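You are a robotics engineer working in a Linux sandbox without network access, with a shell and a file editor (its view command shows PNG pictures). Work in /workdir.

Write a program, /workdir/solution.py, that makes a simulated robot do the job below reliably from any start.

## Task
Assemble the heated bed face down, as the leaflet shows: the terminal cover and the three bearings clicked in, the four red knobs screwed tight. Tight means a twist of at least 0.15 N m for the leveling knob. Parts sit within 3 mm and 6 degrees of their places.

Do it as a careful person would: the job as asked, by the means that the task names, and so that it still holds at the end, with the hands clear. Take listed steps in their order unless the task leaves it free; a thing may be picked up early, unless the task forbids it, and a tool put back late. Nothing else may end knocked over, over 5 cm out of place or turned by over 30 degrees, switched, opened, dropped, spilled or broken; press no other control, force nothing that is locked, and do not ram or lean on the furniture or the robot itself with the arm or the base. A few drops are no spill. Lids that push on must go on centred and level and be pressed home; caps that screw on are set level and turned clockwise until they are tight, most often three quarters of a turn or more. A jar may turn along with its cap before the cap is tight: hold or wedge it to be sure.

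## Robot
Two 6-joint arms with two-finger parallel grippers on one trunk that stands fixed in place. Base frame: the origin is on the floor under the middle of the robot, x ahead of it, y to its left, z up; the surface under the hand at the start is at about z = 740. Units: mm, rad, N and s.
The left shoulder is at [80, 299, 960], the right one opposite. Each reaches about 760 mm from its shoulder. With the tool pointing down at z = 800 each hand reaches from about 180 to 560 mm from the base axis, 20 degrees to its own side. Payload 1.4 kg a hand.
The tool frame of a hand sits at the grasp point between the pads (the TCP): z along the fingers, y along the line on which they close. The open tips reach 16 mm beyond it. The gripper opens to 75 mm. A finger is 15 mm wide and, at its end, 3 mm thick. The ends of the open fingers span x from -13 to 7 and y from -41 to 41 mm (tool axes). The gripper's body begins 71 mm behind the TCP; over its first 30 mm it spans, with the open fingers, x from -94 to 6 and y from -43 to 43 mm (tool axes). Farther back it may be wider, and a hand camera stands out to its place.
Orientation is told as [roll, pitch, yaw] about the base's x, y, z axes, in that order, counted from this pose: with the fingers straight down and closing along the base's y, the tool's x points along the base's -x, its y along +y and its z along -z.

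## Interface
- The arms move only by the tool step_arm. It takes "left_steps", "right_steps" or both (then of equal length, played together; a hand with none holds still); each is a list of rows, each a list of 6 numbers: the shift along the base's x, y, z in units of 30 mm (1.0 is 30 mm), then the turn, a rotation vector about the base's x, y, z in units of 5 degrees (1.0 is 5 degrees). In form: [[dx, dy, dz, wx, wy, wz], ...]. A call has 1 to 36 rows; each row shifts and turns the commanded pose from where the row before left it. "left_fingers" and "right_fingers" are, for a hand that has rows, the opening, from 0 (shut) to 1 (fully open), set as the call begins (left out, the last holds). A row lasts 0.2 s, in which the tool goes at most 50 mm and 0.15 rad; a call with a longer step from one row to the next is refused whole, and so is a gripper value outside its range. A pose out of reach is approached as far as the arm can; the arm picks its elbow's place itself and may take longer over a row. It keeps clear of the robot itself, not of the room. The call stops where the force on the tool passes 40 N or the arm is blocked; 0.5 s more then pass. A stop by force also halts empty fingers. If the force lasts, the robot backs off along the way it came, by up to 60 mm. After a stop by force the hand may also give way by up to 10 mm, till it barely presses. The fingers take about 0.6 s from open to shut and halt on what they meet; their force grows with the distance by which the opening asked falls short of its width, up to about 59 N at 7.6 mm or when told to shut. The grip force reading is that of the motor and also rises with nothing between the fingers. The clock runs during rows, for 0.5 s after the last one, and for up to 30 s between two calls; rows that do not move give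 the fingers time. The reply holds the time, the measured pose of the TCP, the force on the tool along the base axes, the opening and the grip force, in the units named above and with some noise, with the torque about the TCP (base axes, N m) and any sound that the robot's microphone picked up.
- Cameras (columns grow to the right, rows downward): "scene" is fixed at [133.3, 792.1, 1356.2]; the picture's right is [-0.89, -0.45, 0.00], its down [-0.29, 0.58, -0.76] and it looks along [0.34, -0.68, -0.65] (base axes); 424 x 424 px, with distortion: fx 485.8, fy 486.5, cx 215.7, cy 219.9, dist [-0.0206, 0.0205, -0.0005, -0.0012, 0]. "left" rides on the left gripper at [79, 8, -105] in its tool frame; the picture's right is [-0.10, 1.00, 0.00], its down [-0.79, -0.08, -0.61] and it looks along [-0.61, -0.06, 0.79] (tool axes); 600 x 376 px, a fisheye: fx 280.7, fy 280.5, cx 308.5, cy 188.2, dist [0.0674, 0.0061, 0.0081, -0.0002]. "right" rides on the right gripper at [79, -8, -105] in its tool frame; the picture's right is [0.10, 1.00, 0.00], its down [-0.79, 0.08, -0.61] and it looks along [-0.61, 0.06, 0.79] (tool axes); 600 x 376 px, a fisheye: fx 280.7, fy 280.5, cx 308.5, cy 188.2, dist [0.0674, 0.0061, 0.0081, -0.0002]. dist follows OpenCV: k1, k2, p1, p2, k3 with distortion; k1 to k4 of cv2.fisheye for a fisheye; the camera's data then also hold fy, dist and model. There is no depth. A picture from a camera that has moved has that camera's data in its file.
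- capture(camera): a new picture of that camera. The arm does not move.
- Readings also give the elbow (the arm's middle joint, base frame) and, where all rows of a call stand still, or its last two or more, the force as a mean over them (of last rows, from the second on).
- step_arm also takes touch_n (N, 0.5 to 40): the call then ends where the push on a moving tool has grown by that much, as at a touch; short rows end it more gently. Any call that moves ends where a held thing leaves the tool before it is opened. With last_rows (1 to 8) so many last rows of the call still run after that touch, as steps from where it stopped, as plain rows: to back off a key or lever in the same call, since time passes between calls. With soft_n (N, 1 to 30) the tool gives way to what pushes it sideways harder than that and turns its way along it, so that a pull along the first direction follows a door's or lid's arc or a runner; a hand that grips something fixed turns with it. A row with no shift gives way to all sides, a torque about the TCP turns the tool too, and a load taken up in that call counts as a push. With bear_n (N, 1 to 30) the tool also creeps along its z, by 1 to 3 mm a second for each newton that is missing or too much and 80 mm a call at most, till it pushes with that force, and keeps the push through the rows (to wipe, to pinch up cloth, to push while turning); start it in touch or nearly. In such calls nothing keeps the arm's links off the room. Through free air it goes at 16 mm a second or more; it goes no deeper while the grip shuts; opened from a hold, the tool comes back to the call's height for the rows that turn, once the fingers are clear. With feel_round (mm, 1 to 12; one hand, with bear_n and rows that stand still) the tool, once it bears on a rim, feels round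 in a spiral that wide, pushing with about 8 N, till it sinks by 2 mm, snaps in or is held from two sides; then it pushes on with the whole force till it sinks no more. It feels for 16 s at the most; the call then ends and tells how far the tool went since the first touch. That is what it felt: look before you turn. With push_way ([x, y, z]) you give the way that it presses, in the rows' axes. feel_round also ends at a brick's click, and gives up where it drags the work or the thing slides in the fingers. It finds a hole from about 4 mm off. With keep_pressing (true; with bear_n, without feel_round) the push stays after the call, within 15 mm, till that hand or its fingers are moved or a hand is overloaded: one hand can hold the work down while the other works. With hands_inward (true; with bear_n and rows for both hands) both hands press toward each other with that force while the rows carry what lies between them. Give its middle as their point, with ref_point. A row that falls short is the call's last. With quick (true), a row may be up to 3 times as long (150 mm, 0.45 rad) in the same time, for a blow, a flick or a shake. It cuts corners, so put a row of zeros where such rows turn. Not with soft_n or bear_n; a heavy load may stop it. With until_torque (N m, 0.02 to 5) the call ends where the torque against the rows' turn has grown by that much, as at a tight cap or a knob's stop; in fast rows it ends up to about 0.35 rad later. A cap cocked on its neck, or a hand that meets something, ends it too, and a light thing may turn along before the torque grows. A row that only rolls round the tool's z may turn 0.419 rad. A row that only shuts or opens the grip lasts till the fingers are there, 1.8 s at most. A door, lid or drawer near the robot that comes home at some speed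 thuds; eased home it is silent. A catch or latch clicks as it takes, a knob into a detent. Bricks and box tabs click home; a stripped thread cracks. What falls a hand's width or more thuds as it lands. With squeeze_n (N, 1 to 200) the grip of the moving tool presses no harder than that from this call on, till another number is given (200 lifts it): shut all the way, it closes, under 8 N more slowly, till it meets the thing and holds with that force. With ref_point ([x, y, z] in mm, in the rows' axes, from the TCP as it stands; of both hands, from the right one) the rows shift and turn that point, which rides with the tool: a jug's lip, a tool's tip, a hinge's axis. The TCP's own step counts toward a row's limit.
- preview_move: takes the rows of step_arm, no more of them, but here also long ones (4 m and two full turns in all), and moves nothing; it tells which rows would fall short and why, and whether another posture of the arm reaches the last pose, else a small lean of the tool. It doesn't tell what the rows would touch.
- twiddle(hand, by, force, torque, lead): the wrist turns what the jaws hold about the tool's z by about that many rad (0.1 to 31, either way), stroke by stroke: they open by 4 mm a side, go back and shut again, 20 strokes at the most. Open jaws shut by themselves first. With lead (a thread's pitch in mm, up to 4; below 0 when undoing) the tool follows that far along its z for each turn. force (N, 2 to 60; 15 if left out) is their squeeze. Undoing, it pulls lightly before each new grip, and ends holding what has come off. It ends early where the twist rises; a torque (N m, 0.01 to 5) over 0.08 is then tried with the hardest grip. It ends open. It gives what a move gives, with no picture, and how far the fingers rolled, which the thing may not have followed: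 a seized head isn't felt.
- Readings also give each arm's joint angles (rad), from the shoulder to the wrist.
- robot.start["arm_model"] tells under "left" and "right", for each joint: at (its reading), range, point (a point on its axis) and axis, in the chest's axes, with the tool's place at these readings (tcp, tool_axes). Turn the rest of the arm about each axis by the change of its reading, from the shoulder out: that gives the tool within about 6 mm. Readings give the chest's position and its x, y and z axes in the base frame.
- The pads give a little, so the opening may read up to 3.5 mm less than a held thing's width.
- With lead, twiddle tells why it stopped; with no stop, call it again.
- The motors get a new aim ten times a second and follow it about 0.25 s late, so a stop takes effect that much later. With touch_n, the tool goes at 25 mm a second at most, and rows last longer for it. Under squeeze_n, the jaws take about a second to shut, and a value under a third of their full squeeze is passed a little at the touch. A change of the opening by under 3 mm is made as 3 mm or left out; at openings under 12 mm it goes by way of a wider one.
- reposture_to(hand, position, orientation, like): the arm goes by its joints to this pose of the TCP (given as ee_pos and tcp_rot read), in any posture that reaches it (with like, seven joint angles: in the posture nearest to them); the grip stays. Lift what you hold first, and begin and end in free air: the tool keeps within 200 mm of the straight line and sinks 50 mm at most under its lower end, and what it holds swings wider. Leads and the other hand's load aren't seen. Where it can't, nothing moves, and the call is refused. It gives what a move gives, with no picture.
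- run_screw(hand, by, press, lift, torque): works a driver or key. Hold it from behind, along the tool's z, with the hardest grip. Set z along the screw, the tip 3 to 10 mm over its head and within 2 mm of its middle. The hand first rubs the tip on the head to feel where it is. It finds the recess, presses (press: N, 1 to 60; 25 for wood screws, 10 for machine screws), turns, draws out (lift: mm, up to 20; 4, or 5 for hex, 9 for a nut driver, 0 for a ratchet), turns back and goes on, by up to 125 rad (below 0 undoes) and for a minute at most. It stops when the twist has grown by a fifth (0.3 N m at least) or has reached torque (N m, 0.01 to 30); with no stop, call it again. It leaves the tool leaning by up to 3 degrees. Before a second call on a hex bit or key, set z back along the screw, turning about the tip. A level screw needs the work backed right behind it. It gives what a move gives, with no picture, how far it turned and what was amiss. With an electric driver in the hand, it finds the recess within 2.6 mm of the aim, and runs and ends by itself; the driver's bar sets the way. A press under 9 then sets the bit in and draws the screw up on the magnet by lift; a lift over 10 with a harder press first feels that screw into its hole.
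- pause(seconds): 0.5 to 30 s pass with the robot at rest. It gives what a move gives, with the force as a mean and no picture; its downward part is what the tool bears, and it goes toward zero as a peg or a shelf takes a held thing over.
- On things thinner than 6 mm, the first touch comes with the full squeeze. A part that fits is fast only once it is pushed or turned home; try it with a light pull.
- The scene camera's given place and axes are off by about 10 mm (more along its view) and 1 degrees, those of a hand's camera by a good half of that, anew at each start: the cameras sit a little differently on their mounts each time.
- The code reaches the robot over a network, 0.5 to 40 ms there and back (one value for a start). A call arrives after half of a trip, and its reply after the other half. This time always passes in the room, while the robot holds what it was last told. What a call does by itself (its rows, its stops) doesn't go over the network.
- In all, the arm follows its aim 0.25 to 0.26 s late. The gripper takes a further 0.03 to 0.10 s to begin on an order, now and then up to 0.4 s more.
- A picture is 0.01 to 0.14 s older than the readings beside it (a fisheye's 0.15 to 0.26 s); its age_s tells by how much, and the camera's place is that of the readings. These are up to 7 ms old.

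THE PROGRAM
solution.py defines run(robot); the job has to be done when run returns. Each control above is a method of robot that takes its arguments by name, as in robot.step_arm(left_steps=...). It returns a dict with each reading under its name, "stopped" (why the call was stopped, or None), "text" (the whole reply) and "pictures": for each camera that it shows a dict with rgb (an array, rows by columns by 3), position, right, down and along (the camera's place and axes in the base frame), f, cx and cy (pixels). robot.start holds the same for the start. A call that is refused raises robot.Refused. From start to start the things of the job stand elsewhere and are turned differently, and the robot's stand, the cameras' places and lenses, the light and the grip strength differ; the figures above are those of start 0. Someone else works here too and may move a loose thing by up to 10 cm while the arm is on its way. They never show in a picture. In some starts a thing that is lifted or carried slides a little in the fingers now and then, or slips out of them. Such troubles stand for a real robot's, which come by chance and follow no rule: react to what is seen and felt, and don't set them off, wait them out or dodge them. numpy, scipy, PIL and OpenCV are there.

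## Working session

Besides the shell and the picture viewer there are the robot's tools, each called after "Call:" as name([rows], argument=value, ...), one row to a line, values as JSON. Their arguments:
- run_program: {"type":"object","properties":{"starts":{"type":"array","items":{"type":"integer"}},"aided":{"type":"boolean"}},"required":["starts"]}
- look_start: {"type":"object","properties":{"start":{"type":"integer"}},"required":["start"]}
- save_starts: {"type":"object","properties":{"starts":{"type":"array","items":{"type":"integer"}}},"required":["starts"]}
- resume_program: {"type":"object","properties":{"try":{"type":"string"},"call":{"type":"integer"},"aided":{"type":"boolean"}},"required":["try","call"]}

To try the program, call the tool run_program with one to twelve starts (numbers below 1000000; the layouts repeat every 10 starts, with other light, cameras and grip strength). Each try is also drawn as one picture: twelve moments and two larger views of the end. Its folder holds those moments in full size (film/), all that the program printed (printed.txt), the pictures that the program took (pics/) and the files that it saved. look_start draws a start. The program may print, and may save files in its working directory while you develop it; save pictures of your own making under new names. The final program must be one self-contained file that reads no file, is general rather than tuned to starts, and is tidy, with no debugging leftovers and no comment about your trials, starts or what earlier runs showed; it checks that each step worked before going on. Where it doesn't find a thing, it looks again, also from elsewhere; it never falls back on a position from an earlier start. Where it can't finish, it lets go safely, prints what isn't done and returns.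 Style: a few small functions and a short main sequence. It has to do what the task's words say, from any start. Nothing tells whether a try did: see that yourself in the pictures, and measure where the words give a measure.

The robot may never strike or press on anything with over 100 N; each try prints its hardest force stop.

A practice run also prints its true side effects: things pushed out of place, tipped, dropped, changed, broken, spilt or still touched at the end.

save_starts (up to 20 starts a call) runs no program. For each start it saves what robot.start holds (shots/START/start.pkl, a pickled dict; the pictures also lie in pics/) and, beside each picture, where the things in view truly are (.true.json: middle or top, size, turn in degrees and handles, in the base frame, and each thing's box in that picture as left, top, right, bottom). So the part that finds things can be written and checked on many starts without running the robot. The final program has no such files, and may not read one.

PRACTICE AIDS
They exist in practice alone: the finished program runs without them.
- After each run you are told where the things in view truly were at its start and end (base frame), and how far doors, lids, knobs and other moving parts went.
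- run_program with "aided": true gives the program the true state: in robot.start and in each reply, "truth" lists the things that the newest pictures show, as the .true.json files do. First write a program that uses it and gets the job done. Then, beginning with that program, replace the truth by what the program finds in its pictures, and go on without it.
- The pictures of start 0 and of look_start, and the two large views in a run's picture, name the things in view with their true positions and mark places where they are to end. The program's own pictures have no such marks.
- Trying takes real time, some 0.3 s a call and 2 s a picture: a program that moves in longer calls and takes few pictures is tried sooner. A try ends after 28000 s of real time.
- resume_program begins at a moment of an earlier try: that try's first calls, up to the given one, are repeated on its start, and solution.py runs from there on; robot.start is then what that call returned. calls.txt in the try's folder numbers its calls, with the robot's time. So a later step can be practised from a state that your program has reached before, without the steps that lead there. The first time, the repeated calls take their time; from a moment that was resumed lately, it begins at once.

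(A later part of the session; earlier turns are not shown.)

View /workdir/v/a.png

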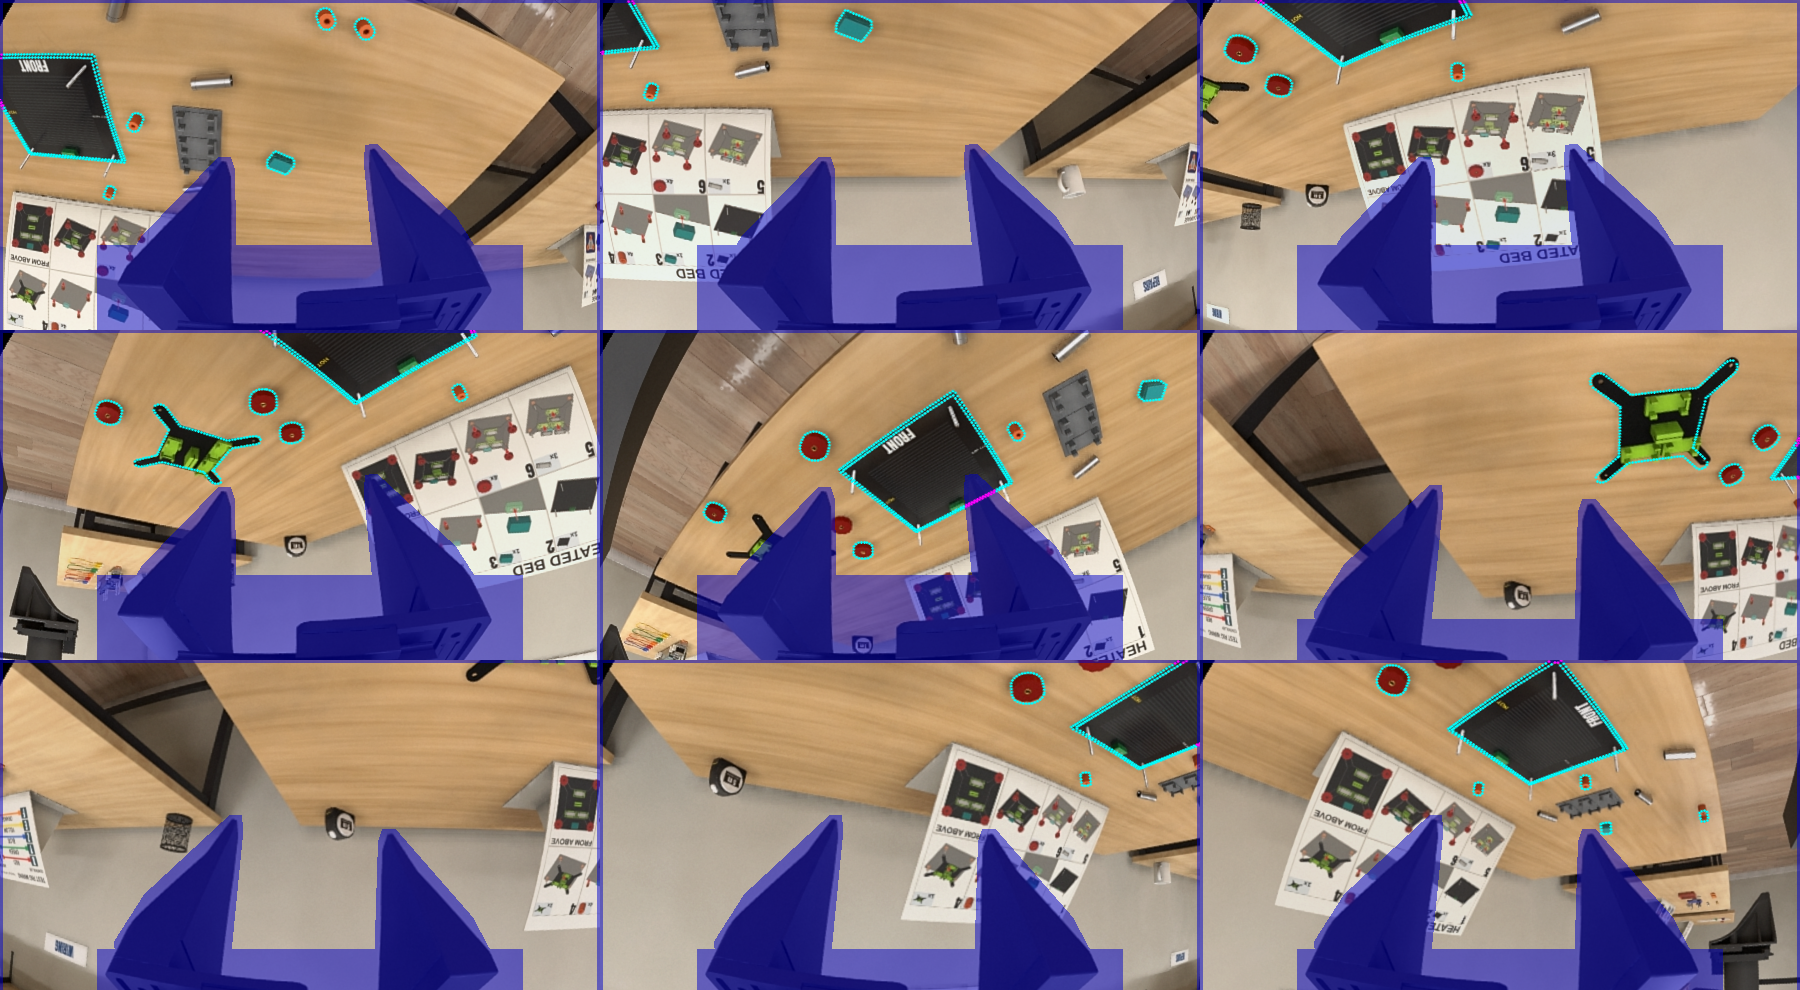

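```bash
cd /workdir && ls && cat p1_base.py && cat harness.py dbg.py last.sh
```

```text
__pycache__
crops.py
dbg.py
dev.py
ex.py
harness.py
last.sh
lay.py
mont.py
p1_base.py
p2_vision.py
p3_things.py
p4_calib.py
pics
runs
shots
sol.py
solution.py
start0
t1.py
t10.py
t11.py
t12.py
t2.py
t3.py
t4.py
t5.py
t6.py
t7.py
t8.py
t9.py
v
vis.py
"""Assemble the heated bed face down, in the order of the leaflet.

Each arm is first calibrated against the bed with its hand camera. Every part is
then found by colour, measured by fitting its outline, and set by eye and feel.
Frames are 4x4 matrices in the base frame; lengths are in mm, angles in rad.
"""
import itertools

import cv2
import numpy as np
from scipy.optimize import least_squares
from scipy.spatial import ConvexHull
from scipy.spatial.transform import Rotation

TABLE = 740.0
DEG = np.pi / 180


class Trouble(Exception):
    """A step did not work."""


# ---------------------------------------------------------------- frames

def frame(at=(0, 0, 0), turn=(0, 0, 0)):
    m = np.eye(4)
    m[:3, :3], m[:3, 3] = cv2.Rodrigues(np.array(turn, float))[0], at
    return m


def spin(axis, angle):
    return frame(turn=np.eye(3)[axis] * angle)


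def lifted(m, height):
    return frame((0, 0, height)) @ m


def apply(m, points):
    return np.asarray(points, float) @ m[:3, :3].T + m[:3, 3]


def gap(a, b):
    """Shift and turn, in base axes, that lead from frame a to frame b."""
    return np.r_[b[:3, 3] - a[:3, 3], Rotation.from_matrix(b[:3, :3] @ a[:3, :3].T).as_rotvec()]


def moved(m, step):
    return frame(m[:3, 3] + step[:3], step[3:]) @ frame(-m[:3, 3]) @ m


def heading(m):
    return np.arctan2(m[1, 0], m[0, 0])


def wrap(angle, period=2 * np.pi):
    return (angle + period / 2) % period - period / 2


inv, norm = np.linalg.inv, np.linalg.norm
DOWN = spin(1, np.pi)


# ---------------------------------------------------------------- kinematics

LINKS = [(2, (0, 0, 0), 0), (1, (20, 0, 0), 0), (1, (0, 0, 264), -np.pi / 2),
         (1, (245, 0, 60), -np.pi / 2), (0, (0, 0, -74), 0), (2, (0, 0, 0), 0)]
FLANGE = frame((-44, 0, -166.3)) @ DOWN
LOWEST = np.array([-2.4, -1.45, 0.62, -1.47, -1.47, -2.0])
HIGHEST = np.array([2.4, 1.95, 2.95, 1.47, 1.47, 2.0])
FRICTION = np.array([6, 21, 15, 13, 11, 11]) * 1e-3      # lag of a moving joint
WRIST_LAG = np.array([0, 0, 0, 0.8, 0.6, 0.6])           # in rows
BREAKAWAY = np.array([11, 26, 20, 17, 14, 12]) * 1e-3    # a pulse moves a joint from here on,
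RESPONSE = np.array([0.8, 1.3, 1.3, 0.9, 0.85, 0.85])   # by this share of the rest,
JERK = np.array([2.5, 4.5, 5, 2.5, 1.5, 1.5]) * 1e-3     # with this scatter
BACKLASH = np.array([3, 0.7, 0.3, 2.3, 2.5, 3]) * 1e-3


def chain(base, joints):
    """Frames of the six joints and of the tool."""
    frames = [frame(base)]
    for (axis, offset, zero), angle in zip(LINKS, joints):
        frames.append(frames[-1] @ frame(offset, np.eye(3)[axis] * (angle + zero)))
    return frames[1:] + [frames[-1] @ FLANGE]


def jacobian(base, joints, point):
    frames = chain(base, joints)
    axes = np.array([m[:3, link[0]] for m, link in zip(frames, LINKS)])
    return np.vstack([np.cross(axes, [point - m[:3, 3] for m in frames[:6]]).T, axes.T])


def inverse(base, tool):
    """Joint angles for a tool frame; the elbow stays straight where it is too far."""
    wrist = frame(-base) @ tool @ inv(FLANGE)
    swing = np.arctan2(wrist[1, 3], wrist[0, 3])
    wrist = spin(2, -swing) @ wrist
    pitch, lean = np.arctan2(wrist[0, 2], wrist[2, 2]), -np.arcsin(wrist[1, 2])
    roll = heading(spin(0, -lean) @ spin(1, -pitch) @ wrist)
    out, up = wrist[0, 3] - 20 + 74 * np.sin(pitch), wrist[2, 3] + 74 * np.cos(pitch)
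    upper, fore = 264, np.hypot(245, 60)
    bend = np.arccos(np.clip((out ** 2 + up ** 2 - upper ** 2 - fore ** 2) / (2 * upper * fore), -1, 1))
    shoulder = np.arctan2(out, up) - np.arctan2(fore * np.sin(bend), upper + fore * np.cos(bend))
    elbow = bend + np.arctan2(60, 245)
    return np.array([swing, shoulder, elbow, pitch + np.pi - shoulder - elbow, lean, roll])


def margin(joints):
    """How far the joints are inside their range."""
    return min((joints - LOWEST).min(), (HIGHEST - joints).min())


# ---------------------------------------------------------------- the arm

class Arm:
    """One arm, steered joint by joint so that friction can be allowed for."""

    def __init__(self, robot, name):
        self.robot, self.name, self.side = robot, name, 1 if name == "left" else -1
        self.base = np.array([60, 300.0 * self.side, 960])
        picture = robot.start["pictures"][name]
        axes = np.array([picture["right"], picture["down"], picture["along"]]).T
        given = frame(picture["position"], Rotation.from_matrix(axes).as_rotvec())
        self.mount = inv(self.read_tool(robot.start)) @ given
        self.errors = np.zeros(15)            # joint zeros, base, camera place, camera turn
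        self.joints = self.aim = self.read_joints(robot.start)
        self.way, self.balance = np.zeros(6), 1
        self.take(robot.start)

    def read_tool(self, reply):
        turn = Rotation.from_euler("xyz", reply[self.name + "_tcp_rot"]).as_rotvec()
        return frame(reply[self.name + "_ee_pos"], turn) @ DOWN

    def read_joints(self, reply):
        q, tool = reply[self.name + "_joint angles"], self.read_tool(reply)
        joints = np.array([-self.side * q[0], q[1], q[3], q[4], self.side * (q[5] - np.pi / 2), self.side * q[6]])
        scale = np.array([4, 4, 4, 1500, 1500, 1500])
        jac = scale[:, None] * jacobian(self.base, joints, tool[:3, 3])
        miss = scale * gap(chain(self.base, joints)[-1], tool)
        return joints + np.linalg.solve(jac.T @ jac + np.eye(6) * 1500 ** 2, jac.T @ miss)

    def take(self, reply):
        joints = self.read_joints(reply)
        self.went, self.joints, self.reply = joints - self.joints, joints, reply
        self.way = np.clip(self.way + self.went / 0.004, -1, 1)
        self.width = reply[self.name + "_width"]
        return reply

    def tool(self, joints=None, way=None, errors=None):
        """Where the tool truly is at these readings."""
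        joints = self.joints if joints is None else joints
        way = self.way if way is None else way
        errors = self.errors if errors is None else errors
        return chain(self.base + errors[6:9], joints + errors[:6] - BACKLASH * way)[-1]

    def eye(self, errors=None):
        """The camera in the tool frame."""
        errors = self.errors if errors is None else errors
        return frame(errors[9:12]) @ self.mount @ frame(turn=errors[12:])

    def solve(self, tool):
        return inverse(self.base + self.errors[6:9], tool) - self.errors[:6]

    def play(self, aims, opening=None, **options):
        """Send the motors through these joint angles, a row or more each."""
        last, rows = chain(self.base, self.aim)[-1], []
        for aim in aims:
            whole = gap(last, chain(self.base, aim)[-1])
            count = int(max(norm(whole[:3]) / 42, norm(whole[3:]) / 0.125, abs(aim - self.aim).max() / 0.25)) + 1
            for between in np.linspace(self.aim, aim, count + 1)[1:]:
                tool = chain(self.base, between)[-1]
                rows.append((gap(last, tool) / np.repeat([30, 5 * DEG], 3)).tolist())
                last = tool
            self.aim = aim
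        if opening is not None:
            options[self.name + "_fingers"] = float(np.clip(opening / 75, 0, 1))
        before = self.joints
        for first in range(0, len(rows), 36):
            reply = self.take(self.robot.step_arm(**{self.name + "_steps": rows[first:first + 36]}, **options))
            if reply["stopped"]:
                self.aim = self.joints
                break
        self.went = self.joints - before
        return reply

    def follow(self, path, opening=None):
        """Go through these joint angles in free air, leading each joint by its friction and lag."""
        path = np.array([self.joints, *path, path[-1], path[-1]])
        ahead = np.diff(path, axis=0)
        going = abs(path - path[0]).max(0) > 0.002
        way, aims = np.zeros(6), []
        for k in range(len(ahead) - 1):
            way = np.where(going & (abs(ahead[k]) > 1e-4), np.sign(ahead[k]), way)
            aims.append(path[k + 1] + FRICTION * way + WRIST_LAG * ahead[k + 1])
        reply = self.play(aims + [aims[-1], path[-1]], opening)
        if not reply["stopped"]:
            self.aim = self.aim - 0.3 * going * np.clip(path[-1] - self.joints, -0.03, 0.03)
        return reply

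    def nudge(self, step):
        """Shift joints a little by a short pulse, and leave them at rest."""
        goal = self.joints + step
        pulse = self.joints + np.sign(step) * BREAKAWAY + step / RESPONSE
        self.play([pulse, pulse, goal])
        self.aim = self.aim - 0.002 * np.sign(step) * (self.went * step < 0.3 * step ** 2)

    def line(self, tool, pace=15, opening=None):
        """Go straight to a tool frame, by about pace mm a row."""
        here = self.tool(way=0)
        step = gap(here, tool)
        count = int(max(norm(step[:3]), norm(step[3:]) * 300) / pace) + 1
        path = [self.solve(moved(here, step * k / count)) for k in range(1, count + 1)]
        return self.follow(path, opening)

    def settle(self, tool, point=(0, 0, 0), within=0.5, lever=50, rise=1.0):
        """Creep to a tool frame, judged at a point of the tool, with as few joints as will do."""
        weight, goal = np.array([1, 1, rise, lever, lever, lever]), tool @ frame(point)
        for _ in range(12):
            here = self.tool() @ frame(point)
            miss = weight * gap(here, goal)
            if norm(miss) < within:
                break
            jac = weight[:, None] * jacobian(self.base, self.joints, here[:3, 3])
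            step = fewest_joints(jac, miss)
            if not step.any():
                break
            self.nudge(step + 0.5 * np.sign(step) * BACKLASH * (1 - np.sign(step) * self.way))
        return norm(weight * gap(self.tool() @ frame(point), goal))


def fewest_joints(jac, miss):
    """The joint step that leaves the least miss, given that each joint moved adds its scatter."""
    best, least = np.zeros(6), miss @ miss
    for use in map(np.array, itertools.product((False, True), repeat=6)):
        part = jac[:, use]
        step = np.linalg.solve(part.T @ part + np.eye(use.sum()) * 200, part.T @ miss)
        cost = norm(part @ step - miss) ** 2 + 0.4 * norm(part * JERK[use]) ** 2
        if cost < least:
            best, least = np.zeros(6), cost
            best[use] = step
    return best
import pickle,sys,glob,numpy as np,types,time,traceback
sys.path.insert(0,'/workdir')
np.set_printoptions(precision=3,suppress=True,linewidth=170)
def build():
    return '\n\n'.join(open(f).read() for f in sorted(glob.glob('/workdir/p[0-9]_*.py')))
def load():
    m=types.ModuleType('sol');sys.modules['sol']=m;src=build();open('/workdir/sol.py','w').write(src);exec(compile(src,'/workdir/sol.py','exec'),m.__dict__);return m
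class Proxy:
    def __init__(s,robot): s._r=robot;s.start=robot.start;s.Refused=robot.Refused;s.log=[('start',{},robot.start)];s.truth=robot.start.get('truth')
    def __getattr__(s,n):
        if n.startswith('_'): raise AttributeError(n)
        f=getattr(s._r,n)
        def g(**kw):
            r=f(**kw);s.truth=r.get('truth',s.truth);q={k:v for k,v in r.items() if k!='text' or n!='capture'}
            if 'pictures' in q: q['pictures']={c:{k:v for k,v in p.items() if k!='rgb'} for c,p in q['pictures'].items()}
            s.log.append((n,kw,q));return r
        return g
    def save(s): pickle.dump(s.log,open('log.pkl','wb'))
    def __getstate__(s): return {}
def drive(fn,robot):
    p=Proxy(robot);old=sys.stdout;sys.stdout=open('o.txt','w',buffering=1)
    try: fn(p)
    except BaseException: traceback.print_exc(file=sys.stdout)
    finally: sys.stdout=old;p.save()
    print(''.join(open('o.txt').readlines()[-3:])[-400:])
import numpy as np,cv2,pickle
from PIL import Image
import sol as S
N=[0]
def overlay(view,items,name=None,crop=None,sc=2,mask=False):
    """items: (outline,pose)"""
    im=np.clip(view.rgb,0,255).astype(np.uint8)
    if mask: im=np.where(view.hidden[...,None]>0,im//2+np.uint8([0,0,100]),im)
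    im=cv2.resize(im,None,fx=sc,fy=sc,interpolation=cv2.INTER_CUBIC);allp=[]
    for outline,pose in items:
        seen=S.inv(view.camera)@pose
        for seg,t in outline(S.inv(seen)[:3,3]):
            P,uv,n=S.edge_points(view,seen,seg,3);allp.append(uv)
            for (u,v),f in zip(uv,view.free(uv)):
                if abs(u)<2000 and abs(v)<2000: cv2.circle(im,(int(((u+.5)*sc-.5)*16),int(((v+.5)*sc-.5)*16)),12,(0,255,255) if f else (255,0,255),-1,cv2.LINE_AA,4)
    if crop=='auto':
        c=np.vstack(allp).mean(0);c=np.clip(c,[50,50],[550,326]);crop=(c[0]-50,c[1]-50,c[0]+50,c[1]+50)
    if crop: im=im[int(crop[1])*sc:int(crop[3])*sc,int(crop[0])*sc:int(crop[2])*sc]
    if name: N[0]+=1;Image.fromarray(im).save('d%03d_%s.png'%(N[0],name))
    return im
def truth(robot,name):
    return [S.level(t['centre'][0],t['centre'][1],t['yaw']*S.DEG) for t in robot.truth if t['name']==name]
def tprint(robot,*names):
    for t in robot.truth:
        if any(n in t['name'] for n in names): print('   T',t['name'],t['centre'],t['yaw'],t['tilt'],t['foot_top_z'])
def force(a):
    r=a.reply;return r[a.name+'_wrist_force'],r[a.name+'_torque'],r[a.name+'_width'],r[a.name+'_finger_force'],r['stopped']
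def extra(r):
    keep=[l for l in r['text'].split('\n') if not l.startswith(('left_','right_','chest','t:','left joints allow','right joints allow'))]
    return ' | '.join(keep)
NAMES={'bed':'heated bed','spacer':'silicone spacer','carriage':'bed carriage','cover':'terminal cover','bearing':'linear bearing','knob':'leveling knob'}
def alltruth(robot):
    out={}
    for n,kw,r in robot.log:
        for t in r.get('truth',[]): out[(t['name'],tuple(t['centre']))]=t
    return list(out.values())
#!/bin/bash
# print o.txt of the newest run folders
n=$(ls /workdir/runs | tail -1 | cut -d_ -f1)
for d in /workdir/runs/${n}_*; do echo "== $d"; cat $d/o.txt | cut -c1-${1:-220}; done
```

```bash
cd /workdir && cat p2_vision.py p3_things.py p4_calib.py solution.py
```

```text
# ---------------------------------------------------------------- pictures

FINGER = np.array([(5, 0, 16), (5, 3.5, 16), (-3, 0, 16), (-13, 0, 0), (7, 8, -15), (7, 22, -42),
                   (7, 24, -62), (7, 0, -62), (-60, 0, -62)], float)
TIPS = np.array([(4.1, -40.45, 16), (4.1, 40.45, 16)])
WOOD = np.array([195, 155, 107])
TINTS = {"dull": (-1, 0, 1), "bright": (0, 0, 1), "red": (1, -1.3, 0),
         "teal": (-1, 1, 0), "lime": (-0.5, 1, -0.5)}


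class View:
    """A picture of a hand camera, with the arm's state when it was taken."""

    def __init__(self, arm):
        picture = arm.robot.capture(camera=arm.name)["pictures"][arm.name]
        self.rgb = picture["rgb"].astype(np.float32)
        self.focal = np.array([picture["f"], picture["fy"]])
        self.centre, self.dist = np.array([picture["cx"], picture["cy"]]), picture["dist"]
        self.arm, self.joints, self.way, self.width = arm, arm.joints, arm.way, arm.width
        self.refresh()
        red, green, blue = self.rgb[::4, ::4].reshape(-1, 3).T
        wood = (red > 110) & (red < 250) & (green > 0.68 * red) & (green < 0.95 * red) & (blue < 0.8 * green)
        if wood.mean() > 0.05:
            arm.balance = np.float32(WOOD / np.median([red[wood], green[wood], blue[wood]], axis=1))
        self.rgb *= arm.balance

    def refresh(self):
        """Place the camera by the arm's calibration, and mark what the gripper hides."""
        self.tool = self.arm.tool(self.joints, self.way)
        self.camera = self.tool @ self.arm.eye()
        hidden = np.zeros(self.rgb.shape[:2], np.uint8)
        for side in (-1, 1):
            finger = (FINGER + (0, self.width / 2, 0)) * (1, side, 1)
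            corners = self.project(apply(inv(self.arm.eye()), finger))
            cv2.fillConvexPoly(hidden, cv2.convexHull(corners.round().astype(np.int32)), 1)
        hidden[int(corners[6, 1]) - 12:, 100:520] = 1
        self.hidden = cv2.dilate(hidden, np.ones((7, 7), np.uint8))
        self.hidden[[0, 1, 2, -3, -2, -1]] = self.hidden[:, [0, 1, 2, -3, -2, -1]] = 1

    def bend(self, angle):
        return angle * np.polyval([*self.dist[::-1], 1], angle ** 2)

    def project(self, points):
        """Pixels of points in the camera's frame."""
        radius = norm(points[..., :2], axis=-1, keepdims=True) + 1e-9
        return self.focal * points[..., :2] / radius * self.bend(np.arctan2(radius, points[..., 2:])) + self.centre

    def pixels(self, points):
        return self.project(apply(inv(self.camera), points))

    def on_plane(self, pixels, height):
        """Where the lines of sight through these pixels cross a level plane."""
        flat = (np.asarray(pixels, float) - self.centre) / self.focal
        radius = norm(flat, axis=-1, keepdims=True) + 1e-9
        angles = np.linspace(0, 1.4, 500)
        angle = np.interp(radius, self.bend(angles), angles)
        rays = np.concatenate([flat / radius * np.sin(angle), np.cos(angle)], -1) @ self.camera[:3, :3].T
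        return self.camera[:3, 3] + rays * (height - self.camera[2, 3]) / np.minimum(rays[..., 2:], -1e-3)

    def colours(self, pixels):
        return sample(self.rgb, pixels)

    def free(self, pixels):
        return sample(self.hidden.astype(np.float32), pixels) < 0.01


def sample(image, pixels):
    spots = np.asarray(pixels, np.float32).reshape(-1, 2)
    padded = np.resize(spots, (len(spots) // 512 + 1, 512, 2))
    values = cv2.remap(image, padded, None, cv2.INTER_LINEAR, borderMode=cv2.BORDER_REPLICATE)
    return values.reshape(-1, *image.shape[2:])[:len(spots)].reshape(*np.shape(pixels)[:-1], *image.shape[2:])


def is_wood(rgb):
    red, green, blue = np.moveaxis(rgb, -1, 0)
    return (red > 75) & (red - blue > 0.27 * red) & (green > 0.64 * red) & (green < 0.95 * red)


def fingertips(views):
    """Pixels of the two open fingertips: the places that are dark in all these views."""
    red, tips = np.sort([view.rgb[120:205, :, 0] for view in views], axis=0)[-2], []
    for column in (228, 382):
        window = red[:, column - 28:column + 28]
        dark = np.percentile(window, 3)
        cover = np.clip((200 - window) / (200 - dark) * 1.6 - 0.3, 0, 1)
        width = cover.sum(1)
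        row = len(width) - int(np.argmax(width[::-1] <= 3))
        if not 5 < row < 75:
            return None
        below = cover[row + 1:row + 4].sum(0)
        tips.append((column - 28 + below @ np.arange(56) / below.sum(),
                     120 + row - (width[row] - 3) / (width[row] - width[row - 1])))
    return np.array(tips)


# ---------------------------------------------------------------- outlines
# An outline is a list of (segments, tint). Seen from the camera, each segment has
# the side that is stronger in that tint on its left; a "line" is a thin white line.

def ring(radius, height, count=24, at=(0, 0)):
    angles = np.arange(count) * 2 * np.pi / count
    return np.c_[at[0] + radius * np.cos(angles), at[1] + radius * np.sin(angles), np.full(count, height)]


def cylinder(radius, low, high, count=24, at=(0, 0)):
    return np.vstack([ring(radius, low, count, at), ring(radius, high, count, at)])


def block(length, width, low, high, at=(0, 0)):
    return np.array(list(itertools.product((at[0] - length / 2, at[0] + length / 2),
                                           (at[1] - width / 2, at[1] + width / 2), (low, high))), float)


def loop(corners):
    return np.stack([corners, np.roll(corners, -1, 0)], 1)


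def silhouette(corners, eye):
    """The rim of a convex body."""
    along = corners.mean(0) - eye
    right = np.cross(along, (0.3, 0.1, 1))
    axes = np.array([right / norm(right), np.cross(right, along) / norm(right) / norm(along)])
    flat = (corners - eye) @ axes.T / ((corners - eye) @ along)[:, None]
    return loop(corners[ConvexHull(flat).vertices])


def plate(corners, thickness, eye):
    """The rim of a flat plate: its lower edge where its side is in view, else its upper edge."""
    segments = loop(np.c_[corners, np.full(len(corners), thickness)])
    outward = np.cross(segments[:, 1] - segments[:, 0], (0, 0, 1))
    segments[((eye - segments[:, 0]) * outward).sum(1) > 0, :, 2] = 0
    return segments


def edge_points(view, seen, segments, spacing):
    """Points along segments, and their pixels and outward normals; seen is the thing in the camera."""
    ends = view.project(apply(seen, segments))
    reach = np.r_[0, np.cumsum(np.minimum(norm(ends[:, 1] - ends[:, 0], axis=1), 300) + 1e-6)]
    place = np.interp(np.arange(spacing / 2, reach[-1], spacing), reach, np.arange(len(reach)))
    start, run = segments[place.astype(int), 0], np.diff(segments, axis=1)[place.astype(int), 0]
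    points = start + run * (place % 1)[:, None]
    pixels = view.project(apply(seen, points))
    ahead = view.project(apply(seen, points + run * 0.01)) - pixels
    return points, pixels, ahead[:, ::-1] * (-1, 1) / (norm(ahead, axis=1, keepdims=True) + 1e-12)


def find_edges(view, pixels, normals, tint, reach):
    """How far along its normal each edge lies, and how strong it is."""
    steps = np.arange(-reach - 2, reach + 2.01, 0.5)
    spots = pixels[:, None] + steps[:, None] * normals[:, None]
    across = normals[:, None, ::-1] * (1, -1)
    profile = sum(view.colours(spots + k * across) for k in (-1, 0, 1)) @ TINTS.get(tint, TINTS["bright"]) / 3
    if tint == "line":
        strength = 2 * (profile[:, 3:-3] - np.maximum(profile[:, :-6], profile[:, 6:]))
    else:
        strength = profile[:, 1:-5] - profile[:, 5:-1]
    strength = strength * view.free(spots[:, 3:-3])
    steps, rows = steps[3:-3], np.arange(len(pixels))
    best = np.argmax((strength * (1 - 0.3 * (steps / (reach + 0.5)) ** 2))[:, 1:-1], 1) + 1
    before, peak, after = (strength[rows, best + k] for k in (-1, 0, 1))
    fine = np.clip(0.5 * (before - after) / np.minimum(before - 2 * peak + after, -1e-6), -1, 1)
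    return steps[best] + 0.5 * fine, peak * ((before != 0) & (after != 0))


def fit(view, outline, guess, spread, reach):
    """Fit an outline to a picture, from a guess that is good to spread (in the thing's own axes).

    Returns the thing's frame and the share of its visible outline that was found.
    """
    start, shift, share = inv(view.camera) @ guess, np.zeros(6), 0
    spread, probe = np.array(spread, float), np.repeat([0.1, 0.001], 3)
    reaches = [reach * 0.7 ** k for k in range(12) if reach * 0.7 ** k > 2.2] + [2, 2, 2]
    for reach in np.ceil(reaches):
        seen, found, visible = start @ frame(shift[:3], shift[3:]), [], 0
        for segments, tint in outline(inv(seen)[:3, 3]):
            points, pixels, normals = edge_points(view, seen, segments, 2 if reach < 4 else 4)
            free = view.free(pixels)
            if free.any() and (reach < 3 or tint not in ("line", "bright")):
                offset, strength = find_edges(view, pixels[free], normals[free], tint, reach)
                found.append(np.c_[points[free], pixels[free] + offset[:, None] * normals[free],
                                   normals[free]][strength > 16])
                visible += free.sum()
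        found = np.vstack(found + [np.zeros((0, 7))])
        if len(found) < 8:
            return guess, 0

        def misses(x):
            pixels = view.project(apply(start @ frame(x[:3], x[3:]), found[:, :3]))
            return ((pixels - found[:, 3:5]) * found[:, 5:]).sum(1)

        for scale in (reach / 2, reach / 3, reach / 5):
            miss = misses(shift)
            jac = np.array([misses(shift + step) - miss for step in np.diag(probe)]).T / probe
            weight = 1 / (1 + (miss / scale) ** 2) / max(reach / 2, 1) ** 2
            shift -= np.linalg.solve(jac.T * weight @ jac + np.diag(spread ** -2.0),
                                     jac.T * weight @ miss + shift / spread ** 2)
        share = (abs(misses(shift)) < 0.9).sum() / max(visible, 20)
    return guess @ frame(shift[:3], shift[3:]), share
# ---------------------------------------------------------------- the things
# Each thing's frame lies in the middle of its underside, as it stands on the table.

CORNERS = np.array([(1, 1), (-1, 1), (-1, -1), (1, -1)], float)
SCREWS, SCREW_TOP, BED_TOP = 75.33 * CORNERS, 46.0, 1.8
TERMINAL = (0, 76)
ON_TABLE = (15, 15, 1, 0.005, 0.005, 0.3)


def level(x, y, yaw=0.0, height=0.0):
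    return frame((x, y, TABLE + height), (0, 0, yaw))


def bed_outline(eye):
    return [(plate(90 * CORNERS, BED_TOP, eye), "dull"),
            (loop(np.c_[86.55 * CORNERS, np.full(4, BED_TOP)]), "line")]


def carriage_rim(half=52.0, arm=8.9, hole=75.33):
    """The square plate and its four round-ended arms."""
    root = half - arm * np.sqrt(2)
    angles = np.linspace(-45, 135, 9) * DEG
    quarter = np.vstack([(half, root), hole + arm * np.c_[np.cos(angles), np.sin(angles)], (root, half)])
    return np.vstack([quarter @ spin(2, k * np.pi / 2)[:2, :2].T for k in range(4)])


def carriage_outline(eye):
    return [(plate(carriage_rim(), 3, eye), "dull")]


def solid(corners, tint):
    return lambda eye: [(silhouette(corners, eye), tint)]


BODIES = {"cover": block(32, 22, 0, 14), "spacer": cylinder(8, 0, 18), "knob": cylinder(17.4, 0, 13),
          "bearing": cylinder(7.5, -22.5, 22.5)[:, [2, 0, 1]] + (0, 0, 7.5)}
OUTLINES = {"cover": solid(BODIES["cover"], "teal"), "spacer": solid(BODIES["spacer"], "red"),
            "knob": solid(BODIES["knob"], "red"), "bearing": solid(BODIES["bearing"], "dull"),
            "carriage": carriage_outline, "bed": bed_outline}


# ---------------------------------------------------------------- finding them

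def colour_masks(rgb):
    red, green, blue = np.moveaxis(rgb, -1, 0)
    reddish, greenish = red - 1.6 * green > 12, green - red > 25
    return {"knob": reddish & (green < 0.29 * red), "spacer": reddish & (green >= 0.29 * red),
            "cover": greenish & (blue > 0.72 * green), "terminal": greenish & (blue < 0.72 * green) & (red < 0.55 * green),
            "carriage": (green > red + 10) & (red > 0.55 * green) & (blue < 0.5 * green),
            "bearing": (red - blue < 0.25 * red) & (abs(green - red) < 25)}


def blobs(view, kind):
    """Patches of the kind's colour that lie on the table: their points at half the thing's height."""
    mask = (colour_masks(view.rgb)[kind] & (view.hidden == 0)).astype(np.uint8)
    mask = cv2.morphologyEx(cv2.morphologyEx(mask, cv2.MORPH_CLOSE, np.ones((3, 3))), cv2.MORPH_OPEN, np.ones((2, 2)))
    count, labels, stats, _ = cv2.connectedComponentsWithStats(mask)
    wood, found = is_wood(view.rgb), []
    for label in range(1, count):
        if 15 < stats[label, cv2.CC_STAT_AREA] < 9000:
            blob = (labels == label).astype(np.uint8)
            around = (cv2.dilate(blob, np.ones((11, 11))) > cv2.dilate(blob, np.ones((5, 5))))
            points = view.on_plane(np.argwhere(blob)[:, ::-1], TABLE + 8)
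            distance = norm(points.mean(0) - view.camera[:3, 3])
            size = np.sqrt(len(points)) * distance / view.focal[0]
            if distance < 750 and view.hidden[around].mean() < 0.15:
                found.append((points, size, wood[around].mean()))
    return found


SIZES = {"cover": (17, 36), "spacer": (11, 27), "knob": (20, 45), "bearing": (13, 34)}


def sight(view, kind):
    """Frames of the loose things of a kind that a picture shows, each with how well it fits."""
    found = []
    for points, size, wood in blobs(view, kind):
        if SIZES[kind][0] < size < SIZES[kind][1] and wood > 0.4:
            x, y, _ = points.mean(0)
            yaws = np.arange(0, 180, 30) * DEG if kind in ("cover", "bearing") else [0]
            reach = np.clip(1200 / norm(points.mean(0) - view.camera[:3, 3]), 3, 8)
            fits = [fit(view, OUTLINES[kind], level(x, y, yaw), ON_TABLE, reach) for yaw in yaws]
            found.append(max(fits, key=lambda pair: pair[1]))
    return [pair for pair in found if pair[1] > 0.6]


def sight_carriage(view):
    """The carriage, from its lime holders and the outline of its plate."""
    lime = [points for points, size, _ in blobs(view, "carriage") if size > 10]
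    fits = [(None, 0)]
    for points in sorted(lime, key=len)[-2:]:
        near = np.vstack([other for other in lime if norm(other.mean(0) - points.mean(0)) < 90])
        x, y, _ = (near.min(0) + near.max(0)) / 2
        fits += [fit(view, carriage_outline, level(x, y, yaw), ON_TABLE, 14) for yaw in np.arange(0, 90, 15) * DEG]
    place, share = max(fits, key=lambda pair: pair[1])
    if share < 0.5:
        return []
    holders = np.array([(x, y, 8) for x, y in HOLDERS])
    lime = [(view.colours(view.pixels(apply(place @ spin(2, k * np.pi / 2), holders))) @ TINTS["lime"]).sum()
            for k in range(4)]
    return [(place @ spin(2, np.argmax(lime) * np.pi / 2), share)]


HOLDERS = [(-28, 36), (28, 36), (0, -36)]


def sight_bed(view):
    """The bed: a square that isn't wood with wood all round it, and the terminal on one side."""
    grid = np.stack(np.meshgrid(np.arange(150, 900, 5.0), np.arange(-600, 600, 5.0), [TABLE], indexing="ij"), -1)[:, :, 0]
    pixels = view.pixels(grid)
    free = view.free(pixels).astype(np.float32)
    wood = is_wood(view.colours(pixels)) * free
    best = (0, None)
    for yaw in np.arange(0, 90, 10) * DEG:
        spots = np.stack(np.meshgrid(*[np.arange(-170, 171, 5.0)] * 2, indexing="ij"), -1) @ spin(2, yaw)[:2, :2]
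        inside, border = (np.float32(part / part.sum()) for part in
                          (abs(spots).max(-1) < 85, abs(abs(spots).max(-1) - 107) < 12))
        score = cv2.filter2D(free - wood, -1, inside) + cv2.filter2D(wood, -1, border)
        x, y, _ = grid[np.unravel_index(score.argmax(), score.shape)]
        best = max(best, (score.max(), level(x, y, yaw)), key=lambda pair: pair[0])
    if best[0] < 1.35:
        return []
    place, share = fit(view, bed_outline, best[1], (20, 20, 20, 0.06, 0.06, 0.15), 12)
    top = block(12, 6, 10, 10, TERMINAL)
    green = [(view.colours(view.pixels(apply(place @ spin(2, k * np.pi / 2), top))) @ TINTS["teal"]).mean() for k in range(4)]
    return [(place @ spin(2, np.argmax(green) * np.pi / 2), share)] if share > 0.5 and max(green) > 20 else []


def survey(arm):
    """Pictures of the arm's half of the table."""
    views = []
    for swing, tilt, out, up in ((20, 15, 290, 200), (20, 35, 400, 220), (-10, 38, 430, 210),
                                 (-38, 30, 400, 220), (-30, 10, 290, 200)):
        tool = frame(arm.base * (1, 1, 0)) @ spin(2, swing * DEG * arm.side) @ frame((out, 0, TABLE + up))
        arm.follow(np.linspace(arm.joints, arm.solve(tool @ spin(1, -tilt * DEG) @ DOWN), 6)[1:], opening=75)
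        views.append(View(arm))
    return views


def gather(views, kind):
    """The things of a kind that these pictures show, the surest first."""
    seen = [(place, share * 400 / norm(place[:3, 3] - view.camera[:3, 3])) for view in views
            for place, share in (sight_carriage(view) if kind == "carriage" else sight(view, kind))]
    things = []
    for place, weight in sorted(seen, key=lambda pair: -pair[1]):
        same = [thing for thing in things if norm(thing[0][:2, 3] - place[:2, 3]) < 14]
        if same:
            same[0][1] += weight
        else:
            things.append([place, weight])
    return sorted(things, key=lambda thing: -thing[1])
# ---------------------------------------------------------------- calibration

ERROR_SPREAD = np.r_[0.02, 0.02, 0.02, 0.05, 0.05, 0.05, 10, 10, 4, 4, 4, 4, 0.008, 0.008, 0.008]


def adjust(arm, sightings, tips, bed):
    """Fit the arm's errors to views of the bed and the fingertips; returns where the bed lies."""
    def misses(x):
        errors, place = x[:15] * ERROR_SPREAD, bed @ frame((x[15], x[16], 0), (0, 0, x[17] / 100))
        rows = [x[:15], x[15:] / 30]
        for view, seen in sightings:
            found = arm.tool(view.joints, view.way, errors) @ arm.eye(errors) @ seen
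            rows.append(gap(place, found) / np.repeat([0.7, 0.004], 3))
        if tips is not None:
            rows.append((sightings[0][0].project(apply(inv(arm.eye(errors)), TIPS)) - tips).ravel() / 0.4)
        return np.concatenate(rows)

    x = least_squares(misses, np.r_[arm.errors / ERROR_SPREAD, 0, 0, 0], loss="soft_l1", f_scale=2, xtol=1e-3).x
    arm.errors = x[:15] * ERROR_SPREAD
    arm.misses = misses(x)[18:]
    return bed @ frame((x[15], x[16], 0), (0, 0, x[17] / 100))


def aimed(arm, spot, distance, tilt, roll, lean=0.0, row=-0.3):
    """A tool frame from which the camera sees the spot at that distance, clear of the fingers."""
    out = spot[:2] - arm.base[:2]
    turn = spin(2, np.arctan2(out[1], out[0])) @ spin(1, -tilt) @ spin(0, lean) @ spin(2, roll) @ DOWN
    sight = apply(arm.eye(), distance * np.array([0, np.sin(row), np.cos(row)]))
    return frame(spot) @ turn @ frame(-sight)


def calibrate(arm, bed, views):
    """Look at the bed from many sides to learn where the arm truly is."""
    sightings, views, scatter = [], list(views), np.random.default_rng(0)
    for roll in np.array([0, -25, -60, -100, -80, -40, 10, 50, 80, 100, 60, 20]) * DEG * arm.side:
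        for _ in range(60):
            tool = aimed(arm, bed[:3, 3], scatter.uniform(230, 340), scatter.uniform(0, 0.7), roll,
                         scatter.uniform(-0.35, 0.35), scatter.uniform(-0.35, -0.15))
            if margin(arm.solve(tool)) > 0.05 and min(tool[2, 3], (tool @ arm.eye())[2, 3] - 30) > TABLE + 85:
                break
        else:
            continue
        arm.follow(np.linspace(arm.joints, arm.solve(tool), 8)[1:])
        view = View(arm)
        views.append(view)
        found, share = fit(view, bed_outline, bed, (30, 30, 15, 0.08, 0.08, 0.15), 14 if sightings[2:] else 40)
        if share > 0.5:
            sightings.append((view, inv(view.camera) @ found))
            bed = adjust(arm, sightings, fingertips(views), bed)
    print(arm.name, len(sightings), 'errors', (arm.errors * np.repeat([1000, 1, 1000], [6, 6, 3])).round(1), 'rms', np.sqrt((arm.misses[:-4].reshape(-1, 6) ** 2).mean(0)).round(1), arm.misses[-4:].round(1))
    for view in views:
        view.refresh()
    return bed
import sys
sys.path.insert(0,'/workdir')
import harness,pickle,time
S=harness.load()
from sol import *
from dbg import *
def main(robot):
    A={n:Arm(robot,n) for n in('left','right')}
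    park=lambda a:a.line(frame((230,a.side*420,950))@DOWN,40)
    for a in A.values(): park(a)
    V={}
    for n,a in A.items():
        V[n]=survey(a);t0=time.time()
        beds=[b for v in V[n] for b in sight_bed(v)];print(n,[(b[:3,3].round(),round(heading(b)/DEG),round(s,2)) for b,s in beds],time.time()-t0)
        b=max(beds,key=lambda p:p[1])[0] if beds else bed
        bed=calibrate(a,level(*b[:2,3],heading(b)),V[n]);print(bed[:3,3],heading(bed)/DEG);a.bed=bed
        park(a)
    pickle.dump((A,V,alltruth(robot)),open('state.pkl','wb'))
def run(robot): harness.drive(main,robot)
```

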